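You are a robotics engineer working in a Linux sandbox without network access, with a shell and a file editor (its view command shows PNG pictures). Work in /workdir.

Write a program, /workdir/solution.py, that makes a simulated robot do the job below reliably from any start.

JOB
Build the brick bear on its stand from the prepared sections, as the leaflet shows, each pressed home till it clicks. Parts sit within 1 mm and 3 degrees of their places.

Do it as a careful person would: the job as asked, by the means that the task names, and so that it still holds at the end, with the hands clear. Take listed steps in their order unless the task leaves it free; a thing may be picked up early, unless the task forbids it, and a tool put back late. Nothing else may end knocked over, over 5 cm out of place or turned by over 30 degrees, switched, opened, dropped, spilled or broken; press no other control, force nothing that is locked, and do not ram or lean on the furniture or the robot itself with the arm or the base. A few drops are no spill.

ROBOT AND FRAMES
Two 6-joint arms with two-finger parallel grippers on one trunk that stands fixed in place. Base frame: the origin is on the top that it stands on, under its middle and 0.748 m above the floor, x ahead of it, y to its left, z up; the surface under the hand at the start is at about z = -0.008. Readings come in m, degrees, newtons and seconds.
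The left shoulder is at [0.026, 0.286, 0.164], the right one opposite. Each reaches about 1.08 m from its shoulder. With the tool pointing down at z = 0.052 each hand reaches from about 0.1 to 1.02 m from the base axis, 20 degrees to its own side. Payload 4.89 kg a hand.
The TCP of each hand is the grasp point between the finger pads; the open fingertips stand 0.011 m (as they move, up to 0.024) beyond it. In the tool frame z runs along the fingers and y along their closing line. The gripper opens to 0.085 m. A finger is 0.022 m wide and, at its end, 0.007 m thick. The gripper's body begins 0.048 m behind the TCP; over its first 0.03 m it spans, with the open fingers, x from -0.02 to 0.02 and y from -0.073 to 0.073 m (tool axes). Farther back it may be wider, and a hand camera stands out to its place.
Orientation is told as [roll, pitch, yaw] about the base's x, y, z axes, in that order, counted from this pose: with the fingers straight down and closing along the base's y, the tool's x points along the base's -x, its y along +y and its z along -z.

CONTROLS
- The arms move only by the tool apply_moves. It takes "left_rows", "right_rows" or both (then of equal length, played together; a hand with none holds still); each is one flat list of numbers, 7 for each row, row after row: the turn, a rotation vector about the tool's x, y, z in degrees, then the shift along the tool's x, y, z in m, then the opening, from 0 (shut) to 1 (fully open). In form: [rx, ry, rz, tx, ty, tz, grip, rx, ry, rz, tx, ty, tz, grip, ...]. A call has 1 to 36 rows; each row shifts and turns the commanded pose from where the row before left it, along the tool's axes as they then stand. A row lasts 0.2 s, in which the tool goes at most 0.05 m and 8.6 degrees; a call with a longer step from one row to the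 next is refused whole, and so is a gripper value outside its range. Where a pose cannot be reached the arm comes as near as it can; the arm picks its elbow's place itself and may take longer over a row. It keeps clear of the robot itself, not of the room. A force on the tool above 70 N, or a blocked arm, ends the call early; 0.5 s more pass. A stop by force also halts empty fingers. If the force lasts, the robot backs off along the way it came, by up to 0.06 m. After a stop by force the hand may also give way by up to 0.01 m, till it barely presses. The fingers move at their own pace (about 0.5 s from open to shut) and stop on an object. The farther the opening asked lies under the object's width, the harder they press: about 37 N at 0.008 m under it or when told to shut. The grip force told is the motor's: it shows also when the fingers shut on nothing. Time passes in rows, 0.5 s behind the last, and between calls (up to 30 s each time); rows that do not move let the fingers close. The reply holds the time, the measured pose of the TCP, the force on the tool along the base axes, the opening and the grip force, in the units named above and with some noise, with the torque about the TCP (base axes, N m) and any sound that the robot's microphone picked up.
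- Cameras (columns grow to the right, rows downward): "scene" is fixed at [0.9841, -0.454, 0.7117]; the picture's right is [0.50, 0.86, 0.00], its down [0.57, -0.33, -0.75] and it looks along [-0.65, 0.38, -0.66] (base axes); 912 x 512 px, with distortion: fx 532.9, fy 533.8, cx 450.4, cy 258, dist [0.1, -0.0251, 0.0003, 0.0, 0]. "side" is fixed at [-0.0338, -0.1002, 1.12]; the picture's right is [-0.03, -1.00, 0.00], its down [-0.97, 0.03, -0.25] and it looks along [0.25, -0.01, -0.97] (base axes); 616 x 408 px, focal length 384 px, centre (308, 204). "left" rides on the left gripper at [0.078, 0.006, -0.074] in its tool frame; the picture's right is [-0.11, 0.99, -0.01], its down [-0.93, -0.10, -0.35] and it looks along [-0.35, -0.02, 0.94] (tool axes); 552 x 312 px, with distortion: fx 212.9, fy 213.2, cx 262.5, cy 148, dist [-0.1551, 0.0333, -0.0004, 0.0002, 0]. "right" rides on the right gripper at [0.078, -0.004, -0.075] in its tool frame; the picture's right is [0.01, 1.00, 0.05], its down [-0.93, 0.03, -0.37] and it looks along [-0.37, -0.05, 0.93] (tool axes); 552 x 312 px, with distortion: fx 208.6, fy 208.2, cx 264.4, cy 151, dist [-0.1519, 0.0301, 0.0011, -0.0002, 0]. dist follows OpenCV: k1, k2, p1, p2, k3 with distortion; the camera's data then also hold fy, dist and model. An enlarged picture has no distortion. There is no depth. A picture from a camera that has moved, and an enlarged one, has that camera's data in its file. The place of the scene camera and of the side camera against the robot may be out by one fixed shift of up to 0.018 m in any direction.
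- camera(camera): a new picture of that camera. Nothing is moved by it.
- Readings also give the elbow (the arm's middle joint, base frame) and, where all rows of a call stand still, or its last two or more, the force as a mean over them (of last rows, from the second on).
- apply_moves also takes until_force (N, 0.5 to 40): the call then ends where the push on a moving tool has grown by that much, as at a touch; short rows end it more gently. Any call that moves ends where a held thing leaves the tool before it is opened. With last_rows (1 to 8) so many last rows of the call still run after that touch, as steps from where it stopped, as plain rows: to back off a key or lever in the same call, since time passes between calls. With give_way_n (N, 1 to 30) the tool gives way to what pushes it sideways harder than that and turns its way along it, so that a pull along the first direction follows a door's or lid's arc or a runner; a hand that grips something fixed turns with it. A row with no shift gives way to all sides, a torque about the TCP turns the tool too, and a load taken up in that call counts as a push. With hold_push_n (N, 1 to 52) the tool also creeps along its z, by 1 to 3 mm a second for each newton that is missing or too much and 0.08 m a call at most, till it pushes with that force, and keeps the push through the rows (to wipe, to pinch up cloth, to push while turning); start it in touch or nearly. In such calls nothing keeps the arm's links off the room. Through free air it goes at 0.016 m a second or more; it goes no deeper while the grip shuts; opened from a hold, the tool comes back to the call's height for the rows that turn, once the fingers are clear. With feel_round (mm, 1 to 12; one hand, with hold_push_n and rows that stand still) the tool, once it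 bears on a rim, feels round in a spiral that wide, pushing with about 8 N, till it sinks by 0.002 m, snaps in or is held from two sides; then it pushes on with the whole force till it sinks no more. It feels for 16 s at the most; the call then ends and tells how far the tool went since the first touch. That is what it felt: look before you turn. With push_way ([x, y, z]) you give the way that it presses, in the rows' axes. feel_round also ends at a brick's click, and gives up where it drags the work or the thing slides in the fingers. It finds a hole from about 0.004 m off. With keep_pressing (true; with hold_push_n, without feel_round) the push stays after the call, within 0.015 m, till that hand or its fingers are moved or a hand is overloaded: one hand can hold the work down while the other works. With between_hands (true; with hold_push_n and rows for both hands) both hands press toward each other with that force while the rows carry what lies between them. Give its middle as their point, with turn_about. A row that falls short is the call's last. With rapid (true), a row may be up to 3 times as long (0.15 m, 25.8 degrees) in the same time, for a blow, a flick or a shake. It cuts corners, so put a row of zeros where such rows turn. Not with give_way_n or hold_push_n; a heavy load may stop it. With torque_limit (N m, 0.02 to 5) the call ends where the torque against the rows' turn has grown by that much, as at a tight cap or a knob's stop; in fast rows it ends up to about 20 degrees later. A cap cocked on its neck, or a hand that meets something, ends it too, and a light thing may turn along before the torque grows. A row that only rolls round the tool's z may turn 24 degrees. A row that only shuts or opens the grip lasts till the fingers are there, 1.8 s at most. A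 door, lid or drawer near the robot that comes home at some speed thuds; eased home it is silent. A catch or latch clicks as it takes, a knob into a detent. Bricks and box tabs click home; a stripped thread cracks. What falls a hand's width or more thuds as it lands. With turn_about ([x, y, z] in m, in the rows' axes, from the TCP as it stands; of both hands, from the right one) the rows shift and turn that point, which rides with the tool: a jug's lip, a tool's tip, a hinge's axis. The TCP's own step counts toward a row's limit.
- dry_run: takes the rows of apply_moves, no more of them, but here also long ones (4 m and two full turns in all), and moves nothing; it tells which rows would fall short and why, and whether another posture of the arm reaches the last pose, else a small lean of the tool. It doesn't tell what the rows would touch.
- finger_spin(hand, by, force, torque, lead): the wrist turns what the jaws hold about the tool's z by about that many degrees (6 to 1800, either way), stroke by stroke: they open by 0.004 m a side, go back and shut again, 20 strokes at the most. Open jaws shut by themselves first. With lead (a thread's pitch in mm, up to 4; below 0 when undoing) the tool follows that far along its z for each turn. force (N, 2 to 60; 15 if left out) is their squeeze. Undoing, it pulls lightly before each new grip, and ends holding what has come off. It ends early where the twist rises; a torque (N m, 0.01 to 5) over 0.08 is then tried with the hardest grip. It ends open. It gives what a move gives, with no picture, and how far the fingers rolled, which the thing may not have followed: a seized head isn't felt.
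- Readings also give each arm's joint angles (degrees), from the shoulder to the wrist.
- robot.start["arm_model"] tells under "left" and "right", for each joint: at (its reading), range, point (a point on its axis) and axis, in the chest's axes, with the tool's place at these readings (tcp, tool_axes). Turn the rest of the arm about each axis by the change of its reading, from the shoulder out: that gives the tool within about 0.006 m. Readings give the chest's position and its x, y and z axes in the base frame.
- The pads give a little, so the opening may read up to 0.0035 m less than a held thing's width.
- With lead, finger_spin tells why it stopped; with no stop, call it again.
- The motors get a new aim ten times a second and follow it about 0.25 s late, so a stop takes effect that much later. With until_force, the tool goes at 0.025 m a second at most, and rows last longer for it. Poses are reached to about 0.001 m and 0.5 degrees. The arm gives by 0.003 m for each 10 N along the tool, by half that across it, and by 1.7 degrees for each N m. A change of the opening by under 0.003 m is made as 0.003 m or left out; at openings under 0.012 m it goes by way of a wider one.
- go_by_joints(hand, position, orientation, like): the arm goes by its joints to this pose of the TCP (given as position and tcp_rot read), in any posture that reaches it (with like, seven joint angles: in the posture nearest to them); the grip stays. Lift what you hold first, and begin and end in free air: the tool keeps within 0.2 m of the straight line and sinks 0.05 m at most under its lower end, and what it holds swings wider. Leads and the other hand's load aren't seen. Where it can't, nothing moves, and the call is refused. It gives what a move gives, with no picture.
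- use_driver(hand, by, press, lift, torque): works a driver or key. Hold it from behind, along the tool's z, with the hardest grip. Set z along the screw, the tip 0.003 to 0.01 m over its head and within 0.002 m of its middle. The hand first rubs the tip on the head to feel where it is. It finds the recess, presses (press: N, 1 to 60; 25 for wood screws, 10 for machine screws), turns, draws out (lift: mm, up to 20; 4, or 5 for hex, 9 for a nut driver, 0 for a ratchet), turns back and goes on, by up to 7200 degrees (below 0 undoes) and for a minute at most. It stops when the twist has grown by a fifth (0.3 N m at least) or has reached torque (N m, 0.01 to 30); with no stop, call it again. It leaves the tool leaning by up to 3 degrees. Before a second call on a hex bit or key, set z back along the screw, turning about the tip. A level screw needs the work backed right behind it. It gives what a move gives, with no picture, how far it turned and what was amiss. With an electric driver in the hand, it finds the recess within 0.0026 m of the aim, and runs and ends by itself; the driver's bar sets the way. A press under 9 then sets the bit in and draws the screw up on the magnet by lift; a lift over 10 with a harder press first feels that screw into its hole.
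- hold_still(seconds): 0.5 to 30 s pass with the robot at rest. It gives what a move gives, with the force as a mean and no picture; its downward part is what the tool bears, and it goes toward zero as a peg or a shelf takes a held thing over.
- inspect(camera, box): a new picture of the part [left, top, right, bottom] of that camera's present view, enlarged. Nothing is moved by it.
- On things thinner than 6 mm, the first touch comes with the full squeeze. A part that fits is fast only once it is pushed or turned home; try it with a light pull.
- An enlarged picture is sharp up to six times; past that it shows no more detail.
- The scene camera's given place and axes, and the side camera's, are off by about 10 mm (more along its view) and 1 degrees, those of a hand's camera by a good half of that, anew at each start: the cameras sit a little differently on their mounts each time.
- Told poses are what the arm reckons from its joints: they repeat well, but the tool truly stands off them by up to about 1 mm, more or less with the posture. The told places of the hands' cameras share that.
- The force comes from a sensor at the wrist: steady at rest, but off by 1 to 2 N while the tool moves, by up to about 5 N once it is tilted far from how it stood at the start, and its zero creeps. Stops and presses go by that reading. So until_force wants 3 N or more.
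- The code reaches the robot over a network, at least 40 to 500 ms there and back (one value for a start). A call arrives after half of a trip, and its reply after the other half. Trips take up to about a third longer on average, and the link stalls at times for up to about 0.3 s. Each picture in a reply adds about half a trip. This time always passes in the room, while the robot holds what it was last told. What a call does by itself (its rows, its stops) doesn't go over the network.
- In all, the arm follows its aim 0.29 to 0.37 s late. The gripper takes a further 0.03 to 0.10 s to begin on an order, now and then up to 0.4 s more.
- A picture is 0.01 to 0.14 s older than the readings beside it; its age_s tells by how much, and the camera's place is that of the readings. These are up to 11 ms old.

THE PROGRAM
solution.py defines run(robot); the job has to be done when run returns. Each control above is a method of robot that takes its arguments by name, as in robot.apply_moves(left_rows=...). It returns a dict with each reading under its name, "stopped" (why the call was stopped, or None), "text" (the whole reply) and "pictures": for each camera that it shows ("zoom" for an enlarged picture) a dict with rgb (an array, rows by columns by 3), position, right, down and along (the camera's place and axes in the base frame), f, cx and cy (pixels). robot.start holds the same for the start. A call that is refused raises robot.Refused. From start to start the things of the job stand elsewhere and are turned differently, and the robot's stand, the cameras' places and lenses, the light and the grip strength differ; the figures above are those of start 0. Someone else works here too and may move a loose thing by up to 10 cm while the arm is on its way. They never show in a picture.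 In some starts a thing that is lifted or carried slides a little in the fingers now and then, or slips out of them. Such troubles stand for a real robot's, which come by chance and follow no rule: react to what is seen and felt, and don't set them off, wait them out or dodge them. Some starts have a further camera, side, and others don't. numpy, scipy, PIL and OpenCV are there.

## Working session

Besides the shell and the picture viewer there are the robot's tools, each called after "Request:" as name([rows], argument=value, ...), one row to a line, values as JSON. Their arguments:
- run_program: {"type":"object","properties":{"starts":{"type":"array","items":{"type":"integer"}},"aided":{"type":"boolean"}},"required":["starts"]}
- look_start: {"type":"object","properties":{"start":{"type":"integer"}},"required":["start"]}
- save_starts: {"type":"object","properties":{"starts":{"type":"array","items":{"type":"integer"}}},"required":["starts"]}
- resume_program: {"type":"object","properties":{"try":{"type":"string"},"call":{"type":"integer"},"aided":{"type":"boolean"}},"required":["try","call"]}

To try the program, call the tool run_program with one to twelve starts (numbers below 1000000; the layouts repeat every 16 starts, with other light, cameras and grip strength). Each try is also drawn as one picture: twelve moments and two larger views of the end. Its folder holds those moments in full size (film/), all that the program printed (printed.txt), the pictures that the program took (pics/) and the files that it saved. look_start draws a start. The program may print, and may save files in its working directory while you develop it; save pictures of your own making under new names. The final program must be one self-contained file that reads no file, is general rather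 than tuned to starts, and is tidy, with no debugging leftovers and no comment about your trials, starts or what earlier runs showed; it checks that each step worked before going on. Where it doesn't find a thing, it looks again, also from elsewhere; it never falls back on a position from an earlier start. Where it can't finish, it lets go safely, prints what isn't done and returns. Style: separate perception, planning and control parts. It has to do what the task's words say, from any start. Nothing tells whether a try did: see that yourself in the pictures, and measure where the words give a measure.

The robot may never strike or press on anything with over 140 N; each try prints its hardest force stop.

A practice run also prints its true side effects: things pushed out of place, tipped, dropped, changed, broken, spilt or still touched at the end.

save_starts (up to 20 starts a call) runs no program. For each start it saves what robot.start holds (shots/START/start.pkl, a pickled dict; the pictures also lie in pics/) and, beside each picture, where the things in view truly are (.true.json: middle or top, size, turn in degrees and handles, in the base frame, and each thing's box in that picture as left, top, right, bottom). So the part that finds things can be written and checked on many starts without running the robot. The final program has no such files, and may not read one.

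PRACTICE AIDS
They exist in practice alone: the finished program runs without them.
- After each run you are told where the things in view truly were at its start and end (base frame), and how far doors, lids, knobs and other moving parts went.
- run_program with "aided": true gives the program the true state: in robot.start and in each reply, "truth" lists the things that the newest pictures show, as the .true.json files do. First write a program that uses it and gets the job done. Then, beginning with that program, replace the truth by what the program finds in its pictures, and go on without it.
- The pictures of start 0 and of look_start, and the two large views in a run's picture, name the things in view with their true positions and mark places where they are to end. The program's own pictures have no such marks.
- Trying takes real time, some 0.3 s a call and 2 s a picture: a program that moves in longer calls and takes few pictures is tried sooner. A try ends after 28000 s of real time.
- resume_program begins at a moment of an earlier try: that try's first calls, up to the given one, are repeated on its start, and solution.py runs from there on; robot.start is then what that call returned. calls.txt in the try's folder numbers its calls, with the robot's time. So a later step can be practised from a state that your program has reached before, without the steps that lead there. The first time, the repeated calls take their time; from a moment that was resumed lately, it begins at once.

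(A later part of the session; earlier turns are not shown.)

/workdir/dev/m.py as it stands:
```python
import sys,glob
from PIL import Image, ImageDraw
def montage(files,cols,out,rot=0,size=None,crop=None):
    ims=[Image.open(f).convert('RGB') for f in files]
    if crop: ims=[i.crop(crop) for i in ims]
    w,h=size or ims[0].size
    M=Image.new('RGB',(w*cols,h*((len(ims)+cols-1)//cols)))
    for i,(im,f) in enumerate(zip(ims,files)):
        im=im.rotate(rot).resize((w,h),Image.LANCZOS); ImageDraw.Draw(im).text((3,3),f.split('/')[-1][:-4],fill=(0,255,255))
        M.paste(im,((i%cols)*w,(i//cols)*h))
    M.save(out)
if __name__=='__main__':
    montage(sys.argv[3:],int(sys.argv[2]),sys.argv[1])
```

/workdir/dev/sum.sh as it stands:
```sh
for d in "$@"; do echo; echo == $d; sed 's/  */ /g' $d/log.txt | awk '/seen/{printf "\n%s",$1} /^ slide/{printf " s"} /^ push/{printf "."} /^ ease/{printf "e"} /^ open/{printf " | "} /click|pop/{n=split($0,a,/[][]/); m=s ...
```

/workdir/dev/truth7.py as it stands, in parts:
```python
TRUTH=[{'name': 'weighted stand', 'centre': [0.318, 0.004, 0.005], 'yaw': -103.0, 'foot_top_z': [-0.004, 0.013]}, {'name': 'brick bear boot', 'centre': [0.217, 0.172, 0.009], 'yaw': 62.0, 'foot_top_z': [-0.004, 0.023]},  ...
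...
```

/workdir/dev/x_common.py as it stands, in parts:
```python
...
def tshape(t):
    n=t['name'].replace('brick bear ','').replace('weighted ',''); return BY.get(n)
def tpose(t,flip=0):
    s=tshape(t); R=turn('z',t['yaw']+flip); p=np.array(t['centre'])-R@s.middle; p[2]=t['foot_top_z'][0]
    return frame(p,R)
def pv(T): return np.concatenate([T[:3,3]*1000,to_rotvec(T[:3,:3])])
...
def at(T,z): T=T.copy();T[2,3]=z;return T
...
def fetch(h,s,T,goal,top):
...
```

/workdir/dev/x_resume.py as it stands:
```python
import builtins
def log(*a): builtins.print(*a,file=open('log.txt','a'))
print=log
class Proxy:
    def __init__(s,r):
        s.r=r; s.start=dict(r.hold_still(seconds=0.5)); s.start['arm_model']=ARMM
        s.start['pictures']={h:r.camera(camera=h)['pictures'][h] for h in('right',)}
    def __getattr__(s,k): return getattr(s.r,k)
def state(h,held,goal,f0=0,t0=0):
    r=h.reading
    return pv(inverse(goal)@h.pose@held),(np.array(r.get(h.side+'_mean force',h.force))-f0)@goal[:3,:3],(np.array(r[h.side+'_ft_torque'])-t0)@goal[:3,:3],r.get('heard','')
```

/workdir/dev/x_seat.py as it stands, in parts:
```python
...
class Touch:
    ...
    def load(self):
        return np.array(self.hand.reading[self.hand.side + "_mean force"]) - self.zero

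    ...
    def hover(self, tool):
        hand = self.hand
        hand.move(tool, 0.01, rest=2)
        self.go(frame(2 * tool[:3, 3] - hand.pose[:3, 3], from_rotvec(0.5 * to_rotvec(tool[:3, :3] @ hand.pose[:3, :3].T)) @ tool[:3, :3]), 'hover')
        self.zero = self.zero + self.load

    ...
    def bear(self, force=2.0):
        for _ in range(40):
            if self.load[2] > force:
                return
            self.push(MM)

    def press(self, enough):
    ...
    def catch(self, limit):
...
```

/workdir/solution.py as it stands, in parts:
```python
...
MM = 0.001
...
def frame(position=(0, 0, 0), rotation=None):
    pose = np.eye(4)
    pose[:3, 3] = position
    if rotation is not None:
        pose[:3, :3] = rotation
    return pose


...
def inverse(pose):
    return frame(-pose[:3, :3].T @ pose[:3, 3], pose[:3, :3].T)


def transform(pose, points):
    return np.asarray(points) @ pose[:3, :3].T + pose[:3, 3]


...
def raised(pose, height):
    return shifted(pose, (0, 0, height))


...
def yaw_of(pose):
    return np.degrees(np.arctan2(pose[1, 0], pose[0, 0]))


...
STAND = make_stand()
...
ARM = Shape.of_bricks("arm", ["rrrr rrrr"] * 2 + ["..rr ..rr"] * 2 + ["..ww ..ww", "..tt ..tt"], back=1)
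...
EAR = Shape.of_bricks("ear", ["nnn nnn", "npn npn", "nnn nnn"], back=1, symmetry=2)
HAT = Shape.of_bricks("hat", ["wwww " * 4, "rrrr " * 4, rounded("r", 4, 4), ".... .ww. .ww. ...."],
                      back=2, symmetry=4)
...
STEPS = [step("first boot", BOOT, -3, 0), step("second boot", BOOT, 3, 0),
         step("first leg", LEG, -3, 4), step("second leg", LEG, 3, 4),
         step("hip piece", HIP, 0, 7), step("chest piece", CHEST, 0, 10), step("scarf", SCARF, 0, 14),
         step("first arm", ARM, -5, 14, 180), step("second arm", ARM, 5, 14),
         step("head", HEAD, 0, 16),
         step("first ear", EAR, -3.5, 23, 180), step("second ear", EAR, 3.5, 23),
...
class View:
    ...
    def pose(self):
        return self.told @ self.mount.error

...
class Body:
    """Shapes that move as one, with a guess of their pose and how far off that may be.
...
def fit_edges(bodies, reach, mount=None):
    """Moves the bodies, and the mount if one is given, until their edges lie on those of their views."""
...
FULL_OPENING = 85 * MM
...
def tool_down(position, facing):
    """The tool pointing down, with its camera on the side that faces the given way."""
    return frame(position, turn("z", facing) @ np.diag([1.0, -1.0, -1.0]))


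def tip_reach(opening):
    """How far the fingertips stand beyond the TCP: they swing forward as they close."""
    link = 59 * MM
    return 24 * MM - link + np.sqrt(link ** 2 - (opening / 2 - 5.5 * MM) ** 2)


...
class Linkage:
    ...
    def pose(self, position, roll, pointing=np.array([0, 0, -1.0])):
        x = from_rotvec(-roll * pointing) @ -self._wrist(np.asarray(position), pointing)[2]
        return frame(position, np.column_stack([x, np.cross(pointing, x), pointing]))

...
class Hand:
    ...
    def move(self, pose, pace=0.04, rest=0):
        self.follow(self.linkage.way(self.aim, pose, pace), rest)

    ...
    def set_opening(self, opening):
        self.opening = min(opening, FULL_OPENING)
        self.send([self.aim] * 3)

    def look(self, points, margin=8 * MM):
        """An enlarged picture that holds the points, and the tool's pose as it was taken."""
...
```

View /tmp/a.png

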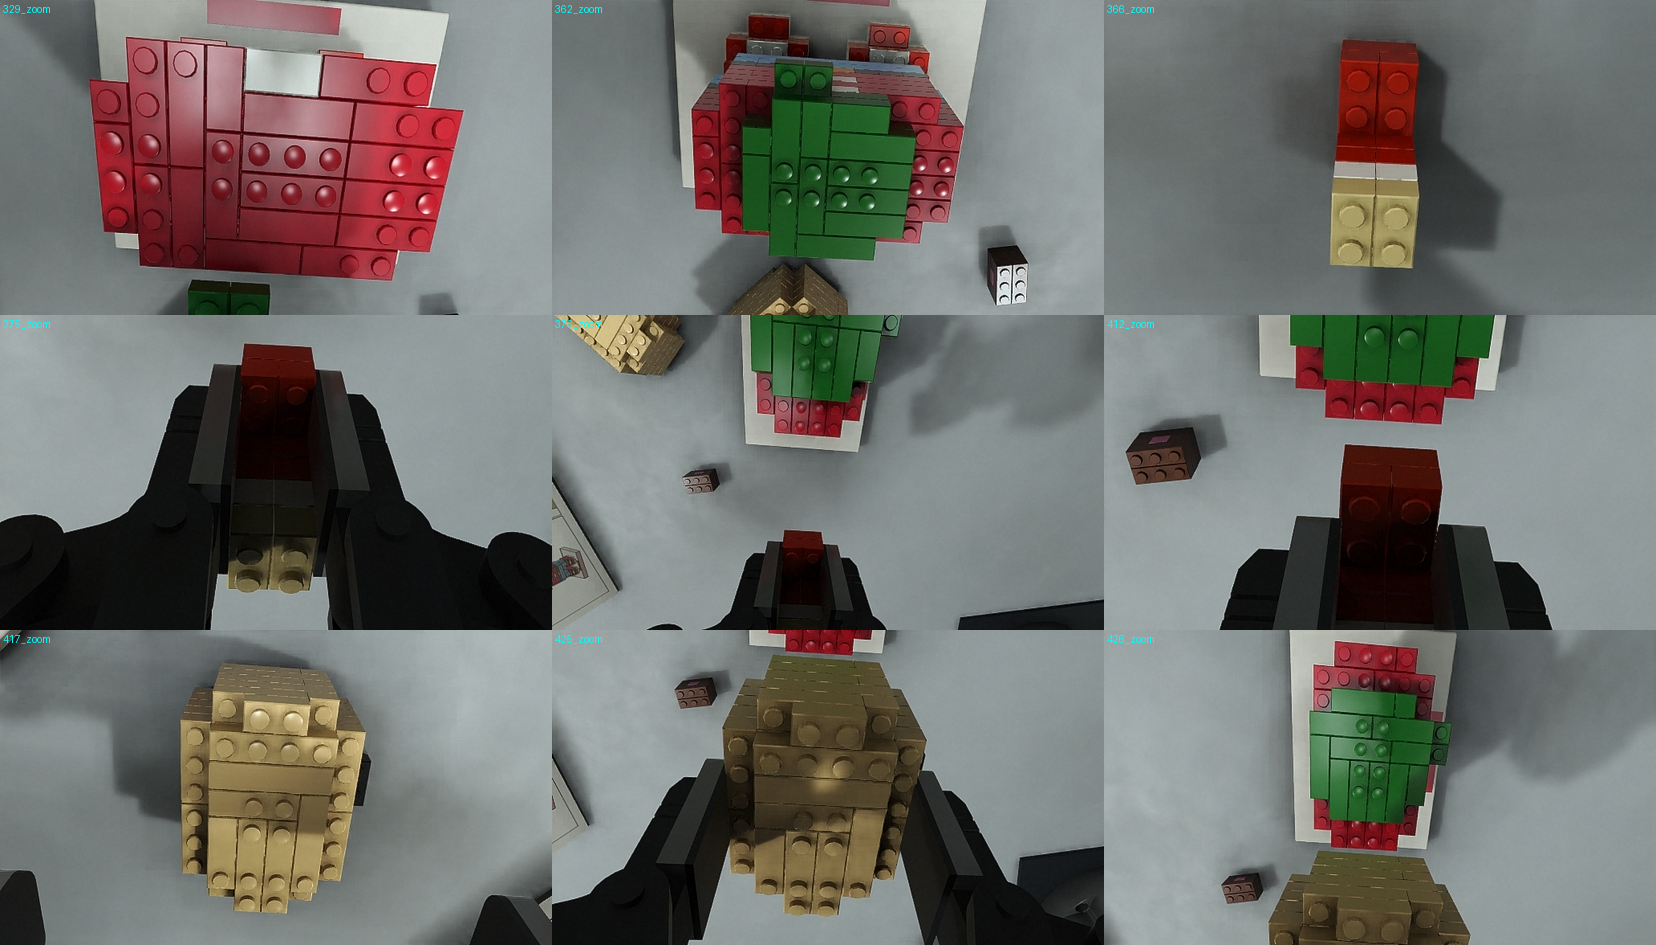

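```bash
cd /workdir
sed -n '374,378p' runs/019_start23/calls.txt | cut -c1-150; sed -n '397,401p' runs/019_start7/calls.txt | cut -c1-150
python3 - <<'E'
import pickle,numpy as np
out={}
for s in (7,23):
    d=pickle.load(open(f'runs/019_start{s}/first_arm.pkl','rb'))
    out[s]={k:(v.tolist() if hasattr(v,'tolist') else v) for k,v in d.items()}
open('dev/state019.py','w').write('SAVED='+repr(out)+'\n')
E
cat > dev/x12.py <<'E'
def inhand2(h,s,held):
    v=h.look(transform(h.pose@held,s.corners),6*MM); R=v.tool[:3,:3]
    bs=[fit_edges([Body(s,v.tool@frame(np.array(d)*MM)@held,[2*MM,.5*MM,2*MM,.3,4,.3],[v],axes=R)],2*MM) for d in((0,0,0),(0,0,3),(3,0,0),(-3,0,0),(3,0,4),(-3,0,4),(0,0,6))]
    b=max(bs,key=lambda b:b.support); new=inverse(v.tool)@b.pose
    print(' in hand',pv(inverse(held)@new),round(b.support,2),b.count)
    return new
def run(robot):
    robot=Proxy(robot); h=Hand(robot,'right')
    D=min(SAVED.values(),key=lambda d:abs(d['t']-robot.start['time'])); D={k:np.array(v) for k,v in D.items()}
    S=D['S']; h.mount.error=D['mount']; h.aim=D['aim']
    TT=[(tshape(t),at(tpose(t),S[2,3])) for t in TRUTH if tshape(t) and t['centre'][1]<0.4]
    members=[(STAND,np.eye(4))]+[(st.shape,st.place) for st in STEPS[:7]]
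    for st in STEPS[7:8]+STEPS[9:]:
        i=[k for k,(s,T) in enumerate(TT) if s is st.shape][0]; s,T=TT.pop(i)
        top=S[2,3]+max(p[2,3]+m.high[2] for m,p in members)
        up=top-(S@st.place)[2,3]
        if s is ARM: held,goal=D['held'],D['goal']; print('arm seen')
        else:
            held=fetch(h,s,T,S@st.place,max(top+0.06,0.1))
            P=S@st.place@inverse(held)
            h.move(at(h.aim,max(P[2,3]+up+0.03,0.12)))
            V=raised(P,up+0.02)@frame([-0.05,0,0])
            h.move(at(V,h.aim[2,3]));h.move(V,rest=3)
            held=inhand2(h,s,held)
            mem=[(m,p) for m,p in members if p[2,3]+m.high[2]>st.place[2,3]-0.015]
            v=h.look(np.vstack([transform(S@p,m.corners) for m,p in mem])); v.screens.append((s.boxes+[[-MM],[2*MM]],v.tool@held))
            b=fit_edges([Body(mem,S,[2*MM,2*MM,.5*MM,.1,.1,2],[v],pivot=st.place[:3,3])],4*MM); print(' bear',pv(inverse(S@st.place)@b.pose@st.place),round(b.support,2),b.count,h.reading['time'])
            goal=b.pose@st.place
            pickle.dump(dict(S=S,goal=goal,held=held,mount=h.mount.error,aim=h.aim,t=h.reading['time']),open(st.name.replace(' ','_')+'.pkl','wb'))
        B=goal@inverse(st.place)
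        h.move(raised(goal,up+0.02)@inverse(held),0.02)
        seat=Touch(h,goal@inverse(held))
        if s is ARM:
            h.move(goal@frame([2*MM,0,up+0.01])@inverse(held),0.02); h.move(goal@frame([2*MM,0,5*MM])@inverse(held),0.01)
        seat.hover(goal@frame([1*MM*(s is ARM),0,(23 if s is HAT else 3.5)*MM])@inverse(held))
        if not seat.catch(16 if s in(ARM,EAR) else 9): print('FAILED'); return
        if s in (ARM,EAR) and seat.clicks<1: seat.press(lambda sunk: 10 if seat.clicks>0 else 22)
        h.set_opening(h.width+8*MM); print('   open',h.reading.get('heard'))
        spot=np.array({'arm':(-13,0,12.8),'ear':(-5,0,19.2)}.get(s.name,(0,0,s.high[2]*1000)))*MM
        Q=tool_down(transform(goal,spot+[0,0,tip_reach(0)]),yaw_of(h.aim))
        h.move(at(h.aim,Q[2,3]+6*MM),0.015); h.move(raised(Q,6*MM),rest=1); h.set_opening(0); print('   shut',h.width)
        if h.width>3*MM: h.set_opening(30*MM)
        else:
            t=Touch(h,Q); t.clicks=seat.clicks; t.hover(raised(Q,4.5*MM)); t.bear(); t.press(lambda sunk: (16 if s in (ARM,EAR) else 24) if t.clicks>0 else 42); print(' TAMPED',t.clicks,h.reading['time'])
        h.move(raised(h.aim,0.01)); h.opening=FULL_OPENING if s is not ARM else h.opening
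        h.move(raised(h.aim,0.06),0.02,rest=3); print('   lift',h.reading.get('heard'))
        v=h.look(transform(S@st.place,s.corners),15*MM)
        v.screens+=[(m.boxes,B@p) for m,p in members]
        c=fit_edges([Body(s,B@st.place,[2*MM,2*MM,2*MM,2,2,2],[v])],2*MM); print('  placed',pv(inverse(B@st.place)@c.pose),round(c.support,2))
        members.append((s,st.place))
E
cat src/*.py dev/x_common.py dev/truth7.py dev/state019.py dev/x_resume.py dev/x_seat.py dev/x12.py > solution.py; python3 -c "import solution"
```

```text
374 613.0 s apply_moves
375 617.5 s apply_moves
376 619.2 s apply_moves
377 619.4 s inspect
378 619.8 s inspect
397 591.4 s inspect
398 591.6 s inspect
399 593.0 s apply_moves
400 595.1 s apply_moves
401 596.6 s apply_moves
```

```bash
cd /workdir && grep -A3 " 541.5 s" runs/019_start23/calls.txt | cut -c1-150; grep -A3 " 526.7 s" runs/019_start7/calls.txt | cut -c1-150
```

```text
328 541.5 s apply_moves
329 541.7 s inspect
330 542.0 s inspect
331 543.6 s apply_moves
352 526.7 s apply_moves
353 526.8 s inspect
354 526.9 s inspect
355 528.2 s apply_moves
```

Request:
resume_program(try="019_start7", call=354)

```text
start 7: the program ran to its end; ended at 1065 s after 367 calls; force stops 0; side effects: none; picture: runs/020_start7/film.png
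truly, at the start (base frame, m): weighted stand middle [0.318, 0.004, 0.005], turned -103.0 degrees; brick bear boot middle [0.217, 0.172, 0.009], turned 62.0 degrees; brick bear boot middle [0.393, 0.238, 0.009], turned 8.0 degrees; brick bear leg middle [0.338, 0.352, 0.006], turned -145.0 degrees; brick bear leg middle [0.438, -0.152, 0.006], turned -23.0 degrees; brick bear hip piece middle [0.309, -0.29, 0.006], turned -47.0 degrees; brick bear chest piece middle [0.503, 0.141, 0.009], turned -67.0 degrees; brick bear scarf middle [0.251, -0.138, 0.003], turned 43.0 degrees; brick bear arm middle [0.256, 0.449, 0.015], turned -103.0 degrees; brick bear arm middle [0.281, 0.169, 0.015], turned 144.0 degrees; brick bear head middle [0.44, -0.036, 0.019], turned 125.0 degrees; brick bear ear middle [0.429, 0.082, 0.005], turned -3.0 degrees; brick bear ear middle [0.514, -0.276, 0.005], turned 21.0 degrees; brick bear hat middle [0.347, -0.178, 0.009], turned -81.0 degrees; leaflet middle [0.656, -0.01, 0.125], turned -93.0 degrees
truly, at the end (base frame, m): weighted stand middle [0.318, 0.005, 0.005], turned -103.0 degrees; brick bear boot middle [0.315, 0.03, 0.025], turned -103.0 degrees; brick bear boot middle [0.304, -0.017, 0.025], turned -103.0 degrees; brick bear leg middle [0.323, 0.028, 0.048], turned -103.0 degrees; brick bear leg middle [0.312, -0.019, 0.048], turned 77.0 degrees; brick bear hip piece middle [0.318, 0.004, 0.067], turned -103.0 degrees; brick bear chest piece middle [0.318, 0.004, 0.089], turned -103.0 degrees; brick bear scarf middle [0.314, 0.005, 0.109], turned -103.0 degrees; brick bear arm middle [0.256, 0.449, 0.015], turned -103.0 degrees; brick bear arm middle [0.34, 0.124, 0.004], turned 2.0 degrees; brick bear head middle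 [0.314, 0.005, 0.137], turned -103.0 degrees; brick bear ear middle [0.324, 0.032, 0.169], turned 77.0 degrees; brick bear ear middle [0.311, -0.023, 0.168], turned 77.0 degrees; brick bear hat middle [0.317, 0.005, 0.173], turned -13.0 degrees; leaflet middle [0.656, -0.01, 0.125], turned -93.0 degrees
```

Request:
resume_program(try="019_start23", call=330)

```text
start 23: the program ran to its end; ended at 1113 s after 353 calls; force stops 0; side effects: none; picture: runs/021_start23/film.png
truly, at the start (base frame, m): weighted stand middle [0.318, 0.004, 0.005], turned -103.0 degrees; brick bear boot middle [0.217, 0.172, 0.009], turned 62.0 degrees; brick bear boot middle [0.393, 0.238, 0.009], turned 8.0 degrees; brick bear leg middle [0.338, 0.352, 0.006], turned -145.0 degrees; brick bear leg middle [0.438, -0.152, 0.006], turned -23.0 degrees; brick bear hip piece middle [0.309, -0.29, 0.006], turned -47.0 degrees; brick bear chest piece middle [0.503, 0.141, 0.009], turned -67.0 degrees; brick bear scarf middle [0.251, -0.138, 0.003], turned 43.0 degrees; brick bear arm middle [0.256, 0.449, 0.015], turned -103.0 degrees; brick bear arm middle [0.281, 0.169, 0.015], turned 144.0 degrees; brick bear head middle [0.44, -0.036, 0.019], turned 125.0 degrees; brick bear ear middle [0.429, 0.082, 0.005], turned -3.0 degrees; brick bear ear middle [0.514, -0.276, 0.005], turned 21.0 degrees; brick bear hat middle [0.347, -0.178, 0.009], turned -81.0 degrees; leaflet middle [0.656, -0.01, 0.125], turned -93.0 degrees
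truly, at the end (base frame, m): weighted stand middle [0.318, 0.004, 0.005], turned -104.0 degrees; brick bear boot middle [0.316, 0.03, 0.025], turned -104.0 degrees; brick bear boot middle [0.304, -0.017, 0.025], turned -103.0 degrees; brick bear leg middle [0.323, 0.028, 0.048], turned -104.0 degrees; brick bear leg middle [0.312, -0.019, 0.048], turned 77.0 degrees; brick bear hip piece middle [0.318, 0.004, 0.067], turned -104.0 degrees; brick bear chest piece middle [0.318, 0.004, 0.089], turned -104.0 degrees; brick bear scarf middle [0.314, 0.005, 0.109], turned -104.0 degrees; brick bear arm middle [0.256, 0.449, 0.015], turned -103.0 degrees; brick bear arm middle [0.334, 0.085, 0.015], turned 72.0 degrees; brick bear head middle [0.314, 0.005, 0.137], turned -104.0 degrees; brick bear ear middle [0.324, 0.032, 0.169], turned 76.0 degrees; brick bear ear middle [0.311, -0.023, 0.169], turned 76.0 degrees; brick bear hat middle [0.319, 0.004, 0.173], turned -14.0 degrees; leaflet middle [0.656, -0.01, 0.125], turned -93.0 degrees
```

```bash
cd /workdir && bash dev/sum.sh runs/020* runs/021*; echo; for d in runs/020* runs/021*; do awk '/^arm seen/{f=1} /^head seen/{f=0} f' $d/log.txt | sed 's/  */ /g' | tail -16; done; python3 dev/m.py /tmp/a.png 3 $(ls runs/020*/pics/*zoom.png | head -1) $(ls runs/021*/pics/*zoom.png | head -1) $(ls runs/021*/pics/*zoom.png | tail -4)
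```

```text
== runs/020_start7

arm.........................................................e.....e | ...............e  TAMPED 0 664.0 P0.31
head.....e s..e s s..e s..e s..e s..e s..e s..e s..e | ........< click z1.14 22.97N>.e  TAMPED 1 775.3 P0.83
ear....e s......e....e | .......< click z-0.39 7.25N>..e  TAMPED 1 852.1 P0.83
ear.....e s. s s s s s s...< click z-0.3 10.66N>e | .........e  TAMPED 1 928.3 P0.91
hat........e s....................e s s s s s...e s s s..e s...e | ..............e  TAMPED 0 1062.1 P0.83

== runs/021_start23

arm..............................................................e.....e | ...............e  TAMPED 0 701.3 P0.24
head....e s...e s...e s...e s...e s..e s...e | .......< click z1.39 18.84N>..e  TAMPED 1 816.0 P0.82
ear.......e.....e | ......< click z0.19 2.99N>...e  TAMPED 1 894.0 P0.81
ear....e s...< click z-0.17 8.93N>e | .........e  TAMPED 1 965.4 P0.92
hat.......e s....................e s s s..e s s...e s s..e s..e | ............e  TAMPED 0 1109.7 P0.86

 push [ 0.03 -0.3 0.83] [ 0.1 -0. 0.04] [-0.22 0.04 0.11] 
 push [-0.16 -0.34 -0.07] [ 0.1 -0. 0.04] [-0.01 -0.56 0.77] 
 push [-0.16 -0.34 -0.07] [ 0.1 -0. 0.04] [ 0.29 -0.89 2.9 ] 
 push [-0.19 -0.24 -0.17] [ 0.1 -0.1 0.04] [ 1.24 -1.53 7.79] 
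 push [-0.26 -0.36 -0.17] [ 0.2 -0.2 0.04] [ 3.11 0.36 12.48] 
 push [-0.19 -0.24 -0.17] [ 0.2 -0. 0.04] [ 0.66 -0.7 16.66] 
 push [-0.26 -0.36 -0.17] [ 0.3 -0.1 0.04] [ 2.26 0.57 21.35] 
 push [-0.19 -0.24 -0.17] [0.2 0.1 0.04] [-0.62 -1.62 25.9 ] 
 push [-0.16 -0.34 -0.17] [ 0.4 -0. 0.04] [ 1.03 0.13 30.49] 
 push [-0.26 -0.36 -0.17] [ 0.4 -0. 0.04] [ 2.07 -0.32 35.47] 
 push [ 0.05 -0.39 -0.17] [0.5 0.2 0.03] [ 0.14 -0.4 40.36] 
 push [-0.07 -0.32 -0.17] [ 0.5 -0. 0.04] [ 0.87 -1.58 43.33] 
 ease [-0.11 -0.12 -0.07] [ 0.1 -0. 0.04] [ 0.83 -0.24 3.88] 
 TAMPED 0 664.0
 lift None
 placed [-0.49 0.05 -0.18 -0.5 -0.13 0.25] 0.31
 push [-0.69 -0.19 1.06] [-0.2 -0.2 -0.1] [-0.31 0.14 0.18] 
 push [-0.69 -0.19 0.56] [-0.1 -0.2 -0.1] [-0.25 0.13 1.38] 
 push [-0.16 -0.27 0.26] [-0.1 -0.2 -0.1] [ 0.55 -0.25 5.21] 
 push [-0.42 -0.03 0.16] [-0.1 -0.2 -0.1] [ 0.81 -0.42 9.66] 
 push [-0.44 0.07 0.06] [-0.1 -0.3 -0.1] [ 1.92 -1.25 12.8 ] 
 push [-0.52 -0.05 0.06] [ 0.1 -0.2 -0.1] [ 1.67 0.22 17.07] 
 push [-0.44 0.07 0.06] [-0. -0.1 -0.1] [ 0.17 -1.76 21.62] 
 push [-0.44 0.07 0.06] [-0. -0.1 -0.1] [ 0.94 -2.59 26.41] 
 push [-0.47 -0.24 -0.04] [ 0.1 -0.1 -0.1] [ 0.62 -1.45 30.57] 
 push [-0.47 -0.24 -0.04] [ 0.2 -0.1 -0.1] [ 1.64 -1.45 35.43] 
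 push [-0.45 -0.34 -0.04] [ 0.4 -0. -0.1] [ 1.3 0.11 39.71] 
 push [-0.45 -0.34 -0.04] [ 0.4 -0.1 -0.1] [ 2.06 -0.23 44.48] 
 ease [-0.59 -0.17 0.06] [-0.1 -0.2 -0. ] [ 0.45 -0.21 6.57] 
 TAMPED 0 701.3
 lift None
 placed [-0.3 0.57 0.07 -0.05 0. -0.2 ] 0.24
```

View /tmp/a.png

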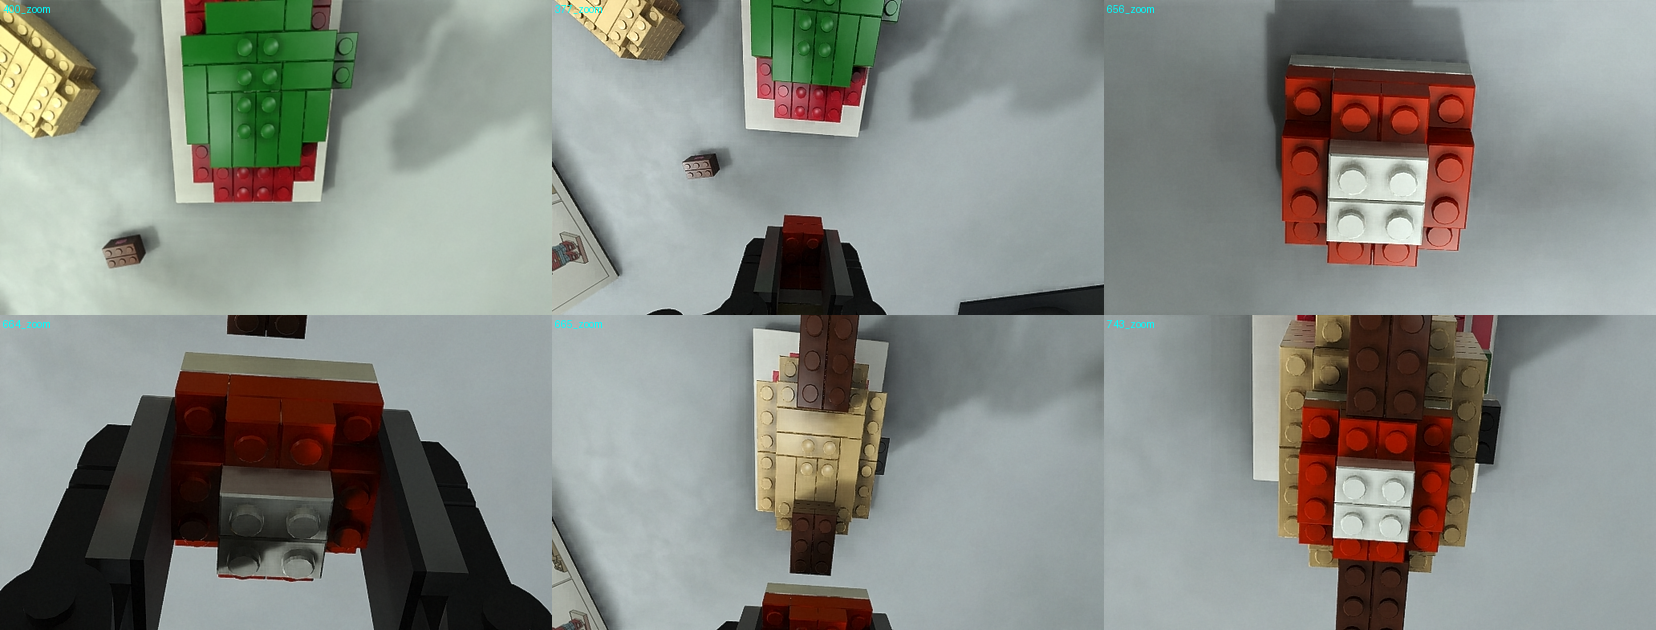

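```bash
cd /workdir && for d in runs/020* runs/021*; do awk '/^hat seen/{f=1} /open/{f=0} f' $d/log.txt | sed 's/  */ /g' | awk '!(/push/ && ($4+0>4 && $4+0<17))'; grep -A30 "^hat seen" $d/log.txt >/dev/null; tail -8 $d/log.txt | sed 's/  */ /g'; done
```

```text
hat seen [1.45 0.63 0.04 0. 0.01 0.49] 0.8
 width 0.0317 0.032
 in hand [ 0.17 0.29 -1.08 0.02 -1.14 0.09] 0.81 122
 bear [ 0.02 0.46 -0.12 -0.02 0. -0.1 ] 0.81 186 949.8
 hover [ 0.42 -0.42 23.49] [-0.07 0.14 -0.07] [0.41 0.58 0.42] 
 push [-0.48 -0.11 22.09] [-0.07 0.14 -0.07] [-0.41 0.26 0.16] 
 push [-0.48 -0.11 20.99] [-0.07 0.14 -0.07] [-0.21 0.08 0.23] 
 push [-0.4 0.01 20.29] [-0.07 0.14 -0.07] [-0.88 -0.22 0.43] 
 push [-0.6 -0.04 19.09] [-0.07 0.14 -0.07] [-0.95 -0.91 0.59] 
 push [-0.71 -0.88 18.09] [-0.07 0.14 -0.07] [-0.16 0.1 1.17] 
 push [-0.71 -0.88 18.09] [-0.07 0.24 -0.07] [ 0.06 -0.32 2.63] 
 push [-0.73 -0.79 18.09] [-0.17 0.34 0.04] [ 1.06 -0.84 7.37] 
 push [-0.97 -0.64 17.89] [-0.17 0.54 0.04] [ 1.54 -0.73 12.04] 
 ease [-1.07 -0.66 17.99] [-0.17 0.34 -0.06] [ 0.53 -0.52 5.35] 
 slide [ 0.82 0.49 16.29] [-0.17 0.24 -0.06] [-3.33 -1.43 1.35] 
 push [ 0.67 0.25 15.49] [-0.07 0.14 -0.07] [-3.49 -0.63 0.93] 
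 push [ 0.34 -0.54 14.09] [-0.07 0.14 -0.07] [-1.37 -0.09 0.23] 
 push [-0.37 -1.01 3.19] [-0.07 0.14 -0.07] [-0.06 -0.11 -0.23] 
 push [-0.39 -0.91 2.39] [-0.07 0.14 -0.07] [-0.22 0.17 0.02] 
 push [-0.12 -0.75 1.19] [-0.07 0.14 -0.07] [-0.09 -0.22 0.37] 
 push [-0.2 -0.87 1.19] [-0.07 0.14 -0.07] [ 0.2 -0.46 2.71] 
 push [-0.22 -0.77 1.19] [-0.07 0.14 -0.07] [ 0.19 -0.48 2.73] 
 push [-0.24 -0.68 1.09] [ 0.03 0.04 -0.07] [ 1.07 -0.45 7.37] 
 push [-0.29 -0.48 1.09] [ 0.03 0.04 -0.07] [ 2.13 -1.24 12.36] 
 ease [-0.29 -0.48 1.09] [ 0.03 0.04 -0.07] [ 0.76 -0.63 5.34] 
 slide [-0.29 -0.48 1.09] [-0.07 0.04 -0.07] [ 0.69 -0.62 5.22] 
 slide [ 0.03 -0.51 1.09] [ 0.03 0.24 -0.07] [-2.03 -0.07 4.79] 
 slide [-0.08 0.39 1.19] [-0.07 0.14 -0.07] [-0.54 -2.03 4.96] 
 slide [-0.42 -0.82 1.19] [ 0.13 0.04 -0.07] [1.72 1.55 5.4 ] 
 slide [ 0.42 -0.42 1.19] [ 0.03 0.34 -0.07] [-4.31 -0.65 4.28] 
 push [ 0.1 -0.39 1.09] [ 0.03 0.14 -0.07] [-0.33 -1.04 4.85] 
 push [ 0.08 -0.29 1.09] [ 0.03 0.14 -0.07] [ 0.76 -1.26 7.41] 
 push [ 0.05 -0.61 1.09] [ 0.23 0.24 -0.07] [-0.4 0.53 11.67] 
 ease [-0.09 -0.44 1.09] [ 0.03 0.14 -0.07] [ 0.09 -0.77 5.19] 
 slide [-0.35 0.22 1.29] [-0.17 0.04 -0.06] [ 1.66 -2.43 5.2 ] 
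 slide [-0.25 -1.09 1.29] [ 0.13 0.14 -0.07] [-0.63 0.84 4.32] 
 slide [0.28 0.16 1.49] [-0.07 0.24 -0.07] [-3.21 -2.09 4.04] 
 push [0.16 0.24 1.39] [-0.07 0.14 -0.07] [ 0.42 -0.98 4.4 ] 
 push [0.06 0.22 1.39] [-0.07 0.14 -0.07] [ 1.73 -1.41 8.73] 
 ease [0.06 0.22 1.39] [-0.07 0.14 -0.07] [ 0.86 -0.92 4.51] 
 slide [-0.6 -0.04 1.29] [ 0.03 -0.16 -0.07] [ 3.48 -0.07 4.83] 
 push [-0.5 -0.02 1.39] [-0.07 0.04 -0.07] [ 1.13 -0.68 4.73] 
 push [-0.42 0.1 1.29] [-0.07 0.04 -0.07] [ 1.21 -0.98 7. ] 
 push [-0.41 -0.41 1.29] [0.23 0.24 0.03] [ 0.5 0.35 11.31] 
 ease [-0.43 -0.31 1.29] [ 0.03 0.14 -0.07] [ 0.87 -0.66 4.73] 
 push [-0.58 -0.57 1.08] [ 0.6 0.6 -0.1] [ 0.81 -0.43 30.22] 
 push [-0.43 -0.74 0.98] [ 0.51 0.7 -0.1 ] [ 0.26 -3.31 35.19] 
 push [-0.49 -0.95 0.98] [ 0.7 0.59 -0.1 ] [ 1.68 -0.61 38.74] 
 push [-0.27 -1.01 0.98] [ 0.81 0.89 -0.11] [ 1.09 -1.09 42.99] 
 ease [-0.53 -0.76 1.18] [ 0.3 0.2 -0.1] [ 0.53 -0.57 6.21] 
 TAMPED 0 1062.1
 lift None
 placed [ 0.06 -0.86 1.69 0.54 0.73 -0.08] 0.83
hat seen [-0.27 1.05 0.04 -0. 0.01 0.48] 0.84
 width 0.0316 0.032
 in hand [ 0.7 0.22 -0.36 -0.16 -0.84 -0.15] 0.79 122
 bear [-0.55 1.35 -0.19 -0.06 0.01 -0.37] 0.76 180 989.1
 hover [-0.78 0.43 22.95] [-0.06 -0.43 -0.11] [-0.29 -0.48 0.68] 
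 push [-0.78 0.43 22.95] [-0.06 -0.43 -0.11] [ 0.04 -0.06 -0.06] 
 push [-0.7 0.55 21.85] [-0.06 -0.43 -0.11] [-0.09 0.04 0.05] 
 push [-0.72 0.64 20.65] [-0.06 -0.43 -0.11] [-0.1 -0.05 -0.12] 
 push [-0.85 0.31 19.65] [-0.06 -0.43 -0.11] [-0.2 -0.07 -0.1 ] 
 push [-0.9 0.5 19.05] [-0.06 -0.33 -0.11] [-0.34 -0.19 1.26] 
 push [-0.9 0.5 18.95] [-0.16 -0.33 -0.11] [ 0.21 -0.25 3.09] 
 push [-1.02 0.16 18.75] [-0.15 0.17 -0.1 ] [ 1.42 -1.16 8.88] 
 ease [-1.14 0.24 18.75] [-0.16 -0.03 -0.11] [ 1.02 -0.9 5.21] 
 slide [ 1.61 -0.56 17.15] [-0.06 -0.03 -0.11] [-2.92 0.67 0.85] 
 push [ 0.66 -0.47 16.45] [-0.06 -0.03 -0.11] [-2.82 0.33 1.04] 
 push [ 0.86 -0.43 15.45] [-0.06 -0.13 -0.11] [-1.12 0.45 0.42] 
 push [ 0.72 -0.26 14.35] [-0.06 -0.13 -0.11] [-0.46 0.36 0.32] 
 push [ 0.91 -0.21 13.35] [-0.06 -0.13 -0.11] [-0.49 0.45 0.41] 
 push [ 0.72 -0.26 11.95] [-0.06 -0.13 -0.11] [-0.67 0.2 0.48] 
 push [ 0.02 0.1 10.95] [-0.06 -0.13 -0.11] [0.48 0.37 0.35] 
 push [ 0.36 -0.03 10.05] [-0.06 -0.13 -0.11] [-0.3 0.21 0.24] 
 push [ 0.28 -0.15 9.05] [-0.06 -0.13 -0.11] [-0.26 -0.05 0.25] 
 push [ 0.26 -0.05 6.65] [-0.06 -0.13 -0.11] [0.03 0.4 0.4 ] 
 push [0.08 0.72 3.75] [-0.16 -0.23 -0.11] [ 1.99 -0.16 0.17] 
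 push [-0.02 0.7 2.65] [-0.06 -0.13 -0.11] [0.7 0.31 0.25] 
 push [-0.12 0.68 1.65] [-0.06 -0.13 -0.11] [0.17 0.2 0. ] 
 push [-0.14 0.78 1.65] [-0.16 -0.13 -0.11] [ 0.46 -0.03 2.69] 
 push [-0.14 0.78 1.65] [-0.16 -0.13 -0.11] [ 0.43 -0.04 2.71] 
 push [0.06 0.82 1.65] [-0.16 -0.03 -0.11] [-1.16 -0.46 7.43] 
 push [-0.04 0.8 1.65] [-0.16 -0.23 -0.11] [ 2.11 -1.19 12.62] 
 ease [-0.05 0.39 1.65] [-0.16 -0.13 -0.11] [-0.01 -0.08 3.41] 
 slide [-0.05 0.39 1.65] [-0.16 -0.13 -0.11] [ 0.17 -0.34 3.08] 
 slide [-0.03 -1.04 1.45] [-0.06 -0.23 -0.11] [0.57 1.58 3.08] 
 slide [0.61 0.64 1.75] [-0.16 -0.03 -0.11] [-2.59 -1.37 2.78] 
 push [0.61 0.64 1.75] [-0.16 -0.03 -0.11] [-2.6 -1.33 2.77] 
 push [0.51 0.62 1.75] [-0.16 -0.13 -0.11] [ 0.76 -0.66 7.69] 
 ease [0.51 0.62 1.75] [-0.16 -0.13 -0.11] [ 0.1 -0.18 3.25] 
 slide [0.17 0.34 1.65] [-0.06 -0.23 -0.11] [2.01 0.68 2.94] 
 slide [ 0.81 -0.65 1.55] [-0.06 -0.03 -0.11] [-2.74 0.75 2.33] 
 push [ 0.69 -0.57 1.45] [-0.16 -0.13 -0.11] [-0.53 0.23 2.51] 
 push [ 0.69 -0.57 1.45] [-0.16 -0.13 -0.11] [ 0.92 -0.49 7.34] 
 push [ 0.57 -0.5 1.45] [-0.16 -0.23 -0.11] [ 1.99 -1.1 12.37] 
 ease [ 0.57 -0.5 1.45] [-0.16 -0.13 -0.11] [ 0.15 -0.12 3.16] 
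 slide [0.55 1.35 1.55] [-0.16 -0.13 -0.11] [-0.23 -1.05 3.04] 
 slide [-0.14 -0.56 1.65] [ 0.04 -0.33 -0.11] [2.62 2.03 3.32] 
 push [-0.04 -0.53 1.65] [-0.06 -0.13 -0.11] [0.21 0.37 3.11] 
 push [-0.06 -0.44 1.65] [-0.16 -0.23 -0.11] [ 0.97 -0.37 7.94] 
 ease [ 0.06 -0.51 1.65] [-0.16 -0.13 -0.11] [ 0.03 -0. 3.45] 
 slide [0.7 0.25 1.65] [-0.16 -0.03 -0.11] [-3.33 -0.47 2.59] 
 push [0.48 0.31 1.55] [-0.16 -0.13 -0.11] [-0.84 -0.24 2.78] 
 push [0.48 0.31 1.55] [-0.16 -0.13 -0.11] [ 0.52 -0.76 7.73] 
 ease [0.48 0.31 1.55] [-0.16 -0.13 -0.11] [-0.24 -0.33 3.26] 
 push [0.23 0.23 1.53] [0.2 0.3 0.09] [-0.76 0.42 27.92] 
 push [0.15 0.11 1.53] [0.3 0.2 0.09] [ 2.71 1.22 33.08] 
 push [ 0. -0.13 1.43] [0.2 0.3 0.09] [ 1.13 -1.89 37.42] 
 push [ 0.2 -0.09 1.43] [0.2 0.4 0.09] [-0.18 -2.3 42.22] 
 ease [-0.07 -0.25 1.73] [-0.1 -0.2 0.09] [-0.2 0.37 4. ] 
 TAMPED 0 1109.7
 lift None
 placed [ 0.6 0.2 1.85 -0.34 0.17 -0.37] 0.86
```

```bash
cd /workdir && for d in runs/020* ; do awk '/^head seen/{f=1} /open/{f=0} f' $d/log.txt | sed 's/  */ /g' | grep -v ease; awk '/^ear seen/{f=1} /open/{f=0} f' $d/log.txt | sed 's/  */ /g' ; done
```

```text
head seen [ 0.79 0.79 0.18 0.02 0.04 -0.11] 0.83
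 width 0.0481 0.048
 in hand [-0.05 0.29 -0.98 0.02 0.42 -0.15] 0.78 193
 bear [-0.1 0.06 -0.28 0. -0.01 -0.05] 0.86 141 687.8
 hover [-0.09 -0.05 3.88] [ 0.1 -0.18 -0.05] [ 0.42 -0.14 0.19] 
 push [-0.16 -0.17 2.78] [ 0.1 -0.18 -0.05] [-0.77 -0.2 -0.37] 
 push [-0.26 -0.2 1.48] [ 0.1 -0.18 -0.05] [-0.64 -0.2 -0.48] 
 push [-0.28 -0.1 1.08] [ 0.1 -0.08 0.05] [-0.92 0.2 1.57] 
 push [-0.28 -0.1 1.08] [ 0.1 -0.18 0.05] [-0.55 0.04 3.21] 
 push [-0.4 -0.02 0.98] [ 0.1 -0.18 0.05] [ 0.48 -0.62 7.88] 
 slide [ 0.08 -0.32 0.88] [0.2 0.02 0.05] [-2.92 0.48 2.75] 
 push [ 0.06 -0.23 0.88] [ 0.1 -0.08 0.05] [-0.83 0.1 3.26] 
 push [-0.06 -0.15 0.88] [ 0.1 -0.08 0.05] [ 0.38 -0.58 8.19] 
 slide [-0.58 0.75 1.08] [ 0. -0.38 -0.05] [ 1.98 -0.81 3.8 ] 
 slide [-0.17 -0.59 0.98] [ 0.4 -0.18 -0.05] [-1.82 3.77 2.81] 
 push [-0.14 -0.27 0.98] [ 0.2 -0.18 -0.05] [-1.16 1.18 3.27] 
 push [-0.5 -0.05 0.78] [ 0.1 -0.38 -0.05] [ 2.04 -0.76 8.78] 
 slide [-0.3 0.41 0.78] [-0.1 -0.18 0.05] [-1.87 -0.44 3.45] 
 push [-0.3 0.41 0.78] [ 0. -0.18 -0.05] [-1.84 -0.39 3.4 ] 
 push [-0.27 0.31 0.68] [ 0. -0.18 -0.05] [-0.12 -0.03 8.26] 
 slide [-0.62 0.03 0.68] [ 0.2 -0.38 -0.05] [2.38 1.38 3.89] 
 push [-0.62 0.03 0.68] [ 0.2 -0.38 -0.05] [2.51 1.35 3.9 ] 
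 push [-0.52 0.05 0.68] [ 0.1 -0.28 -0.05] [0.63 0.13 8.35] 
 slide [-0.21 0.02 0.68] [ 0.2 0.02 -0.05] [-2.83 1.16 2.74] 
 push [-0.09 -0.05 0.68] [ 0.2 0.02 -0.05] [-3.1 1.15 2.54] 
 push [-0.21 0.02 0.68] [ 0.1 -0.08 -0.05] [0.38 0.12 7.99] 
 slide [-0.63 0.54 0.78] [-0.1 -0.28 -0.05] [ 1.73 -1.32 4.11] 
 push [-0.61 0.44 0.78] [ 0. -0.18 -0.05] [0.03 0.21 3.76] 
 push [-0.46 0.68 0.78] [-0.1 -0.18 -0.05] [ 0.32 -2.34 8.68] 
 slide [-0.36 -0.63 0.98] [ 0.4 -0.28 -0.05] [1.09 3.35 2.71] 
 push [-0.31 -0.41 0.98] [ 0.2 -0.18 -0.05] [-0.34 1.13 2.76] 
 push [-0.31 -0.41 0.98] [ 0.2 -0.18 -0.05] [0.69 0.15 7.66] 
 slide [ 0.01 -0.03 0.98] [ 0. 0.12 -0.05] [-3.35 -0.27 2.49] 
 push [ 0.01 -0.03 0.98] [ 0. 0.12 -0.05] [-3.3 -0.33 2.52] 
 push [-0.06 -0.15 0.98] [ 0.1 -0.08 -0.05] [0.6 0.02 7.77] 
ear seen [-1.04 -0.04 0.03 -0. 0. 0.07] 0.86
 width 0.0156 0.016
 in hand [-1.22 -0.14 -0.63 0. 1.55 0.01] 0.78 20
 bear [ 0.3 -0.15 -0.25 -0. -0. -0.04] 0.86 150 796.9
 hover [-0.21 0.05 2.93] [ 0.19 0.13 -0.22] [ 0.54 -0.37 0.53] 
 push [-0.43 0.1 2.03] [ 0.19 0.13 -0.22] [-0.53 0.55 1.06] 
 push [-0.45 0.2 2.03] [ 0.19 0.13 -0.22] [-0.41 0.5 2.7 ] 
 push [-0.45 0.2 2.03] [ 0.09 0.13 -0.21] [0.44 0.05 7.49] 
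 push [-0.55 0.17 2.03] [ 0.09 0.03 -0.21] [ 1.38 -0.51 12.29] 
 ease [-0.45 0.2 2.03] [ 0.09 0.13 -0.21] [-0.14 0.38 3.25] 
 slide [ 1.09 -0.27 1.83] [ 0.19 0.33 -0.22] [-2.34 0.88 1.42] 
 push [ 0.9 -0.31 1.63] [ 0.19 0.13 -0.22] [-0.58 0.35 4.74] 
 push [ 0.9 -0.31 1.63] [ 0.19 0.13 -0.22] [-0.52 0.29 4.98] 
 push [0.79 0.17 0.33] [ 0.09 0.03 -0.21] [0.56 0.45 7.2 ] 
 push [0.79 0.17 0.33] [ 0.09 0.03 -0.21] [ 0.57 -0. 10.39] 
 push [0.76 0.27 0.33] [ 0.09 0.03 -0.21] [ 1.47 -0.51 15.17] 
 push [0.76 0.27 0.33] [ 0.09 0.03 -0.21] [ 2.39 -1.04 19.93] 
 ease [0.76 0.27 0.33] [ 0.09 0.03 -0.21] [-0.42 0.45 6.16] 
 push [0.67 0.25 0.33] [ 0.09 0.03 -0.21] [ 0.42 -0.01 10.31] 
 push [0.64 0.35 0.33] [ 0.09 0.03 -0.21] [ 1.25 -0.45 15.12] 
 push [0.64 0.35 0.33] [ 0.09 0.03 -0.21] [ 2.38 -1.06 19.91] 
 push [0.64 0.35 0.33] [ 0.09 0.13 -0.21] [-0.12 -0.91 24.1 ] 
 ease [0.67 0.25 0.33] [ 0.09 0.13 -0.21] [-0.31 0.35 6.12] 
ear seen [ 1.4 -0.64 -0.12 0. -0. 0.25] 0.79
 width 0.0156 0.016
 in hand [ 0.02 0.28 -0.1 -0.01 0.06 0.02] 0.81 32
 bear [-0.37 0.29 -0.23 -0. -0.04 -0.12] 0.77 191 872.9
 hover [-0.18 -0.44 3.6 ] [-0.31 -0.11 -0.02] [0.62 0.07 0.78] 
 push [-0.16 -0.54 2.5 ] [-0.31 -0.11 -0.02] [-0.5 0.53 -0.24] 
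 push [-0.11 -0.32 1.7 ] [-0.21 -0.11 -0.12] [-0.04 0.69 0.47] 
 push [-0.19 0.48 1.5 ] [-0.21 -0.11 -0.12] [0.04 0.34 2.38] 
 push [-0.19 0.48 1.5 ] [-0.21 -0.11 -0.12] [ 1.44 -0.44 7.29] 
 push [-0.21 0.57 1.5 ] [-0.21 -0.01 -0.12] [ 2.65 -1.15 12.33] 
 ease [-0.21 0.57 1.5 ] [-0.21 -0.11 -0.12] [0.17 0.16 2.75] 
 slide [ 0.56 -0.99 1.3 ] [-0.11 -0.01 -0.12] [-0.84 0.77 1.91] 
 push [ 0.54 -0.89 1.3 ] [-0.21 -0.11 -0.02] [ 0.53 -0.24 4.51] 
 slide [0.83 0.51 1.5 ] [-0.31 -0.01 -0.02] [-0.32 -1.57 5.3 ] 
 slide [-0.84 -0.29 1.4 ] [-0.12 -0.21 -0.12] [1.91 1.04 5.57] 
 slide [ 0.18 -0.67 1.4 ] [-0.21 0.09 -0.02] [-2.75 -0.07 4.62] 
 slide [-0.46 0.31 1.5 ] [-0.31 -0.11 -0.02] [ 0.48 -1.64 5.72] 
 slide [-0.27 -0.98 1.4 ] [ 0.09 0.09 -0.02] [-0.23 0.92 5.18] 
 slide [0.71 0.58 0.7 ] [-0.11 0.19 -0.12] [-1.97 -1.35 3.43] 
 push [0.71 0.58 0.7 ] [-0.11 0.19 -0.12] [-2.04 -1.45 3.31] 
 push [0.51 0.13 0.6 ] [ 0.09 -0.01 -0.12] [0.98 0.59 7.41] 
 push [ 0.48 0.22 -0.3 ] [-0.01 0.09 -0.02] [ 1.05 -0.51 10.66] click
 ease [ 0.46 0.32 -0.3 ] [-0.01 0.09 -0.02] [-0.66 0.18 3.62] 
```

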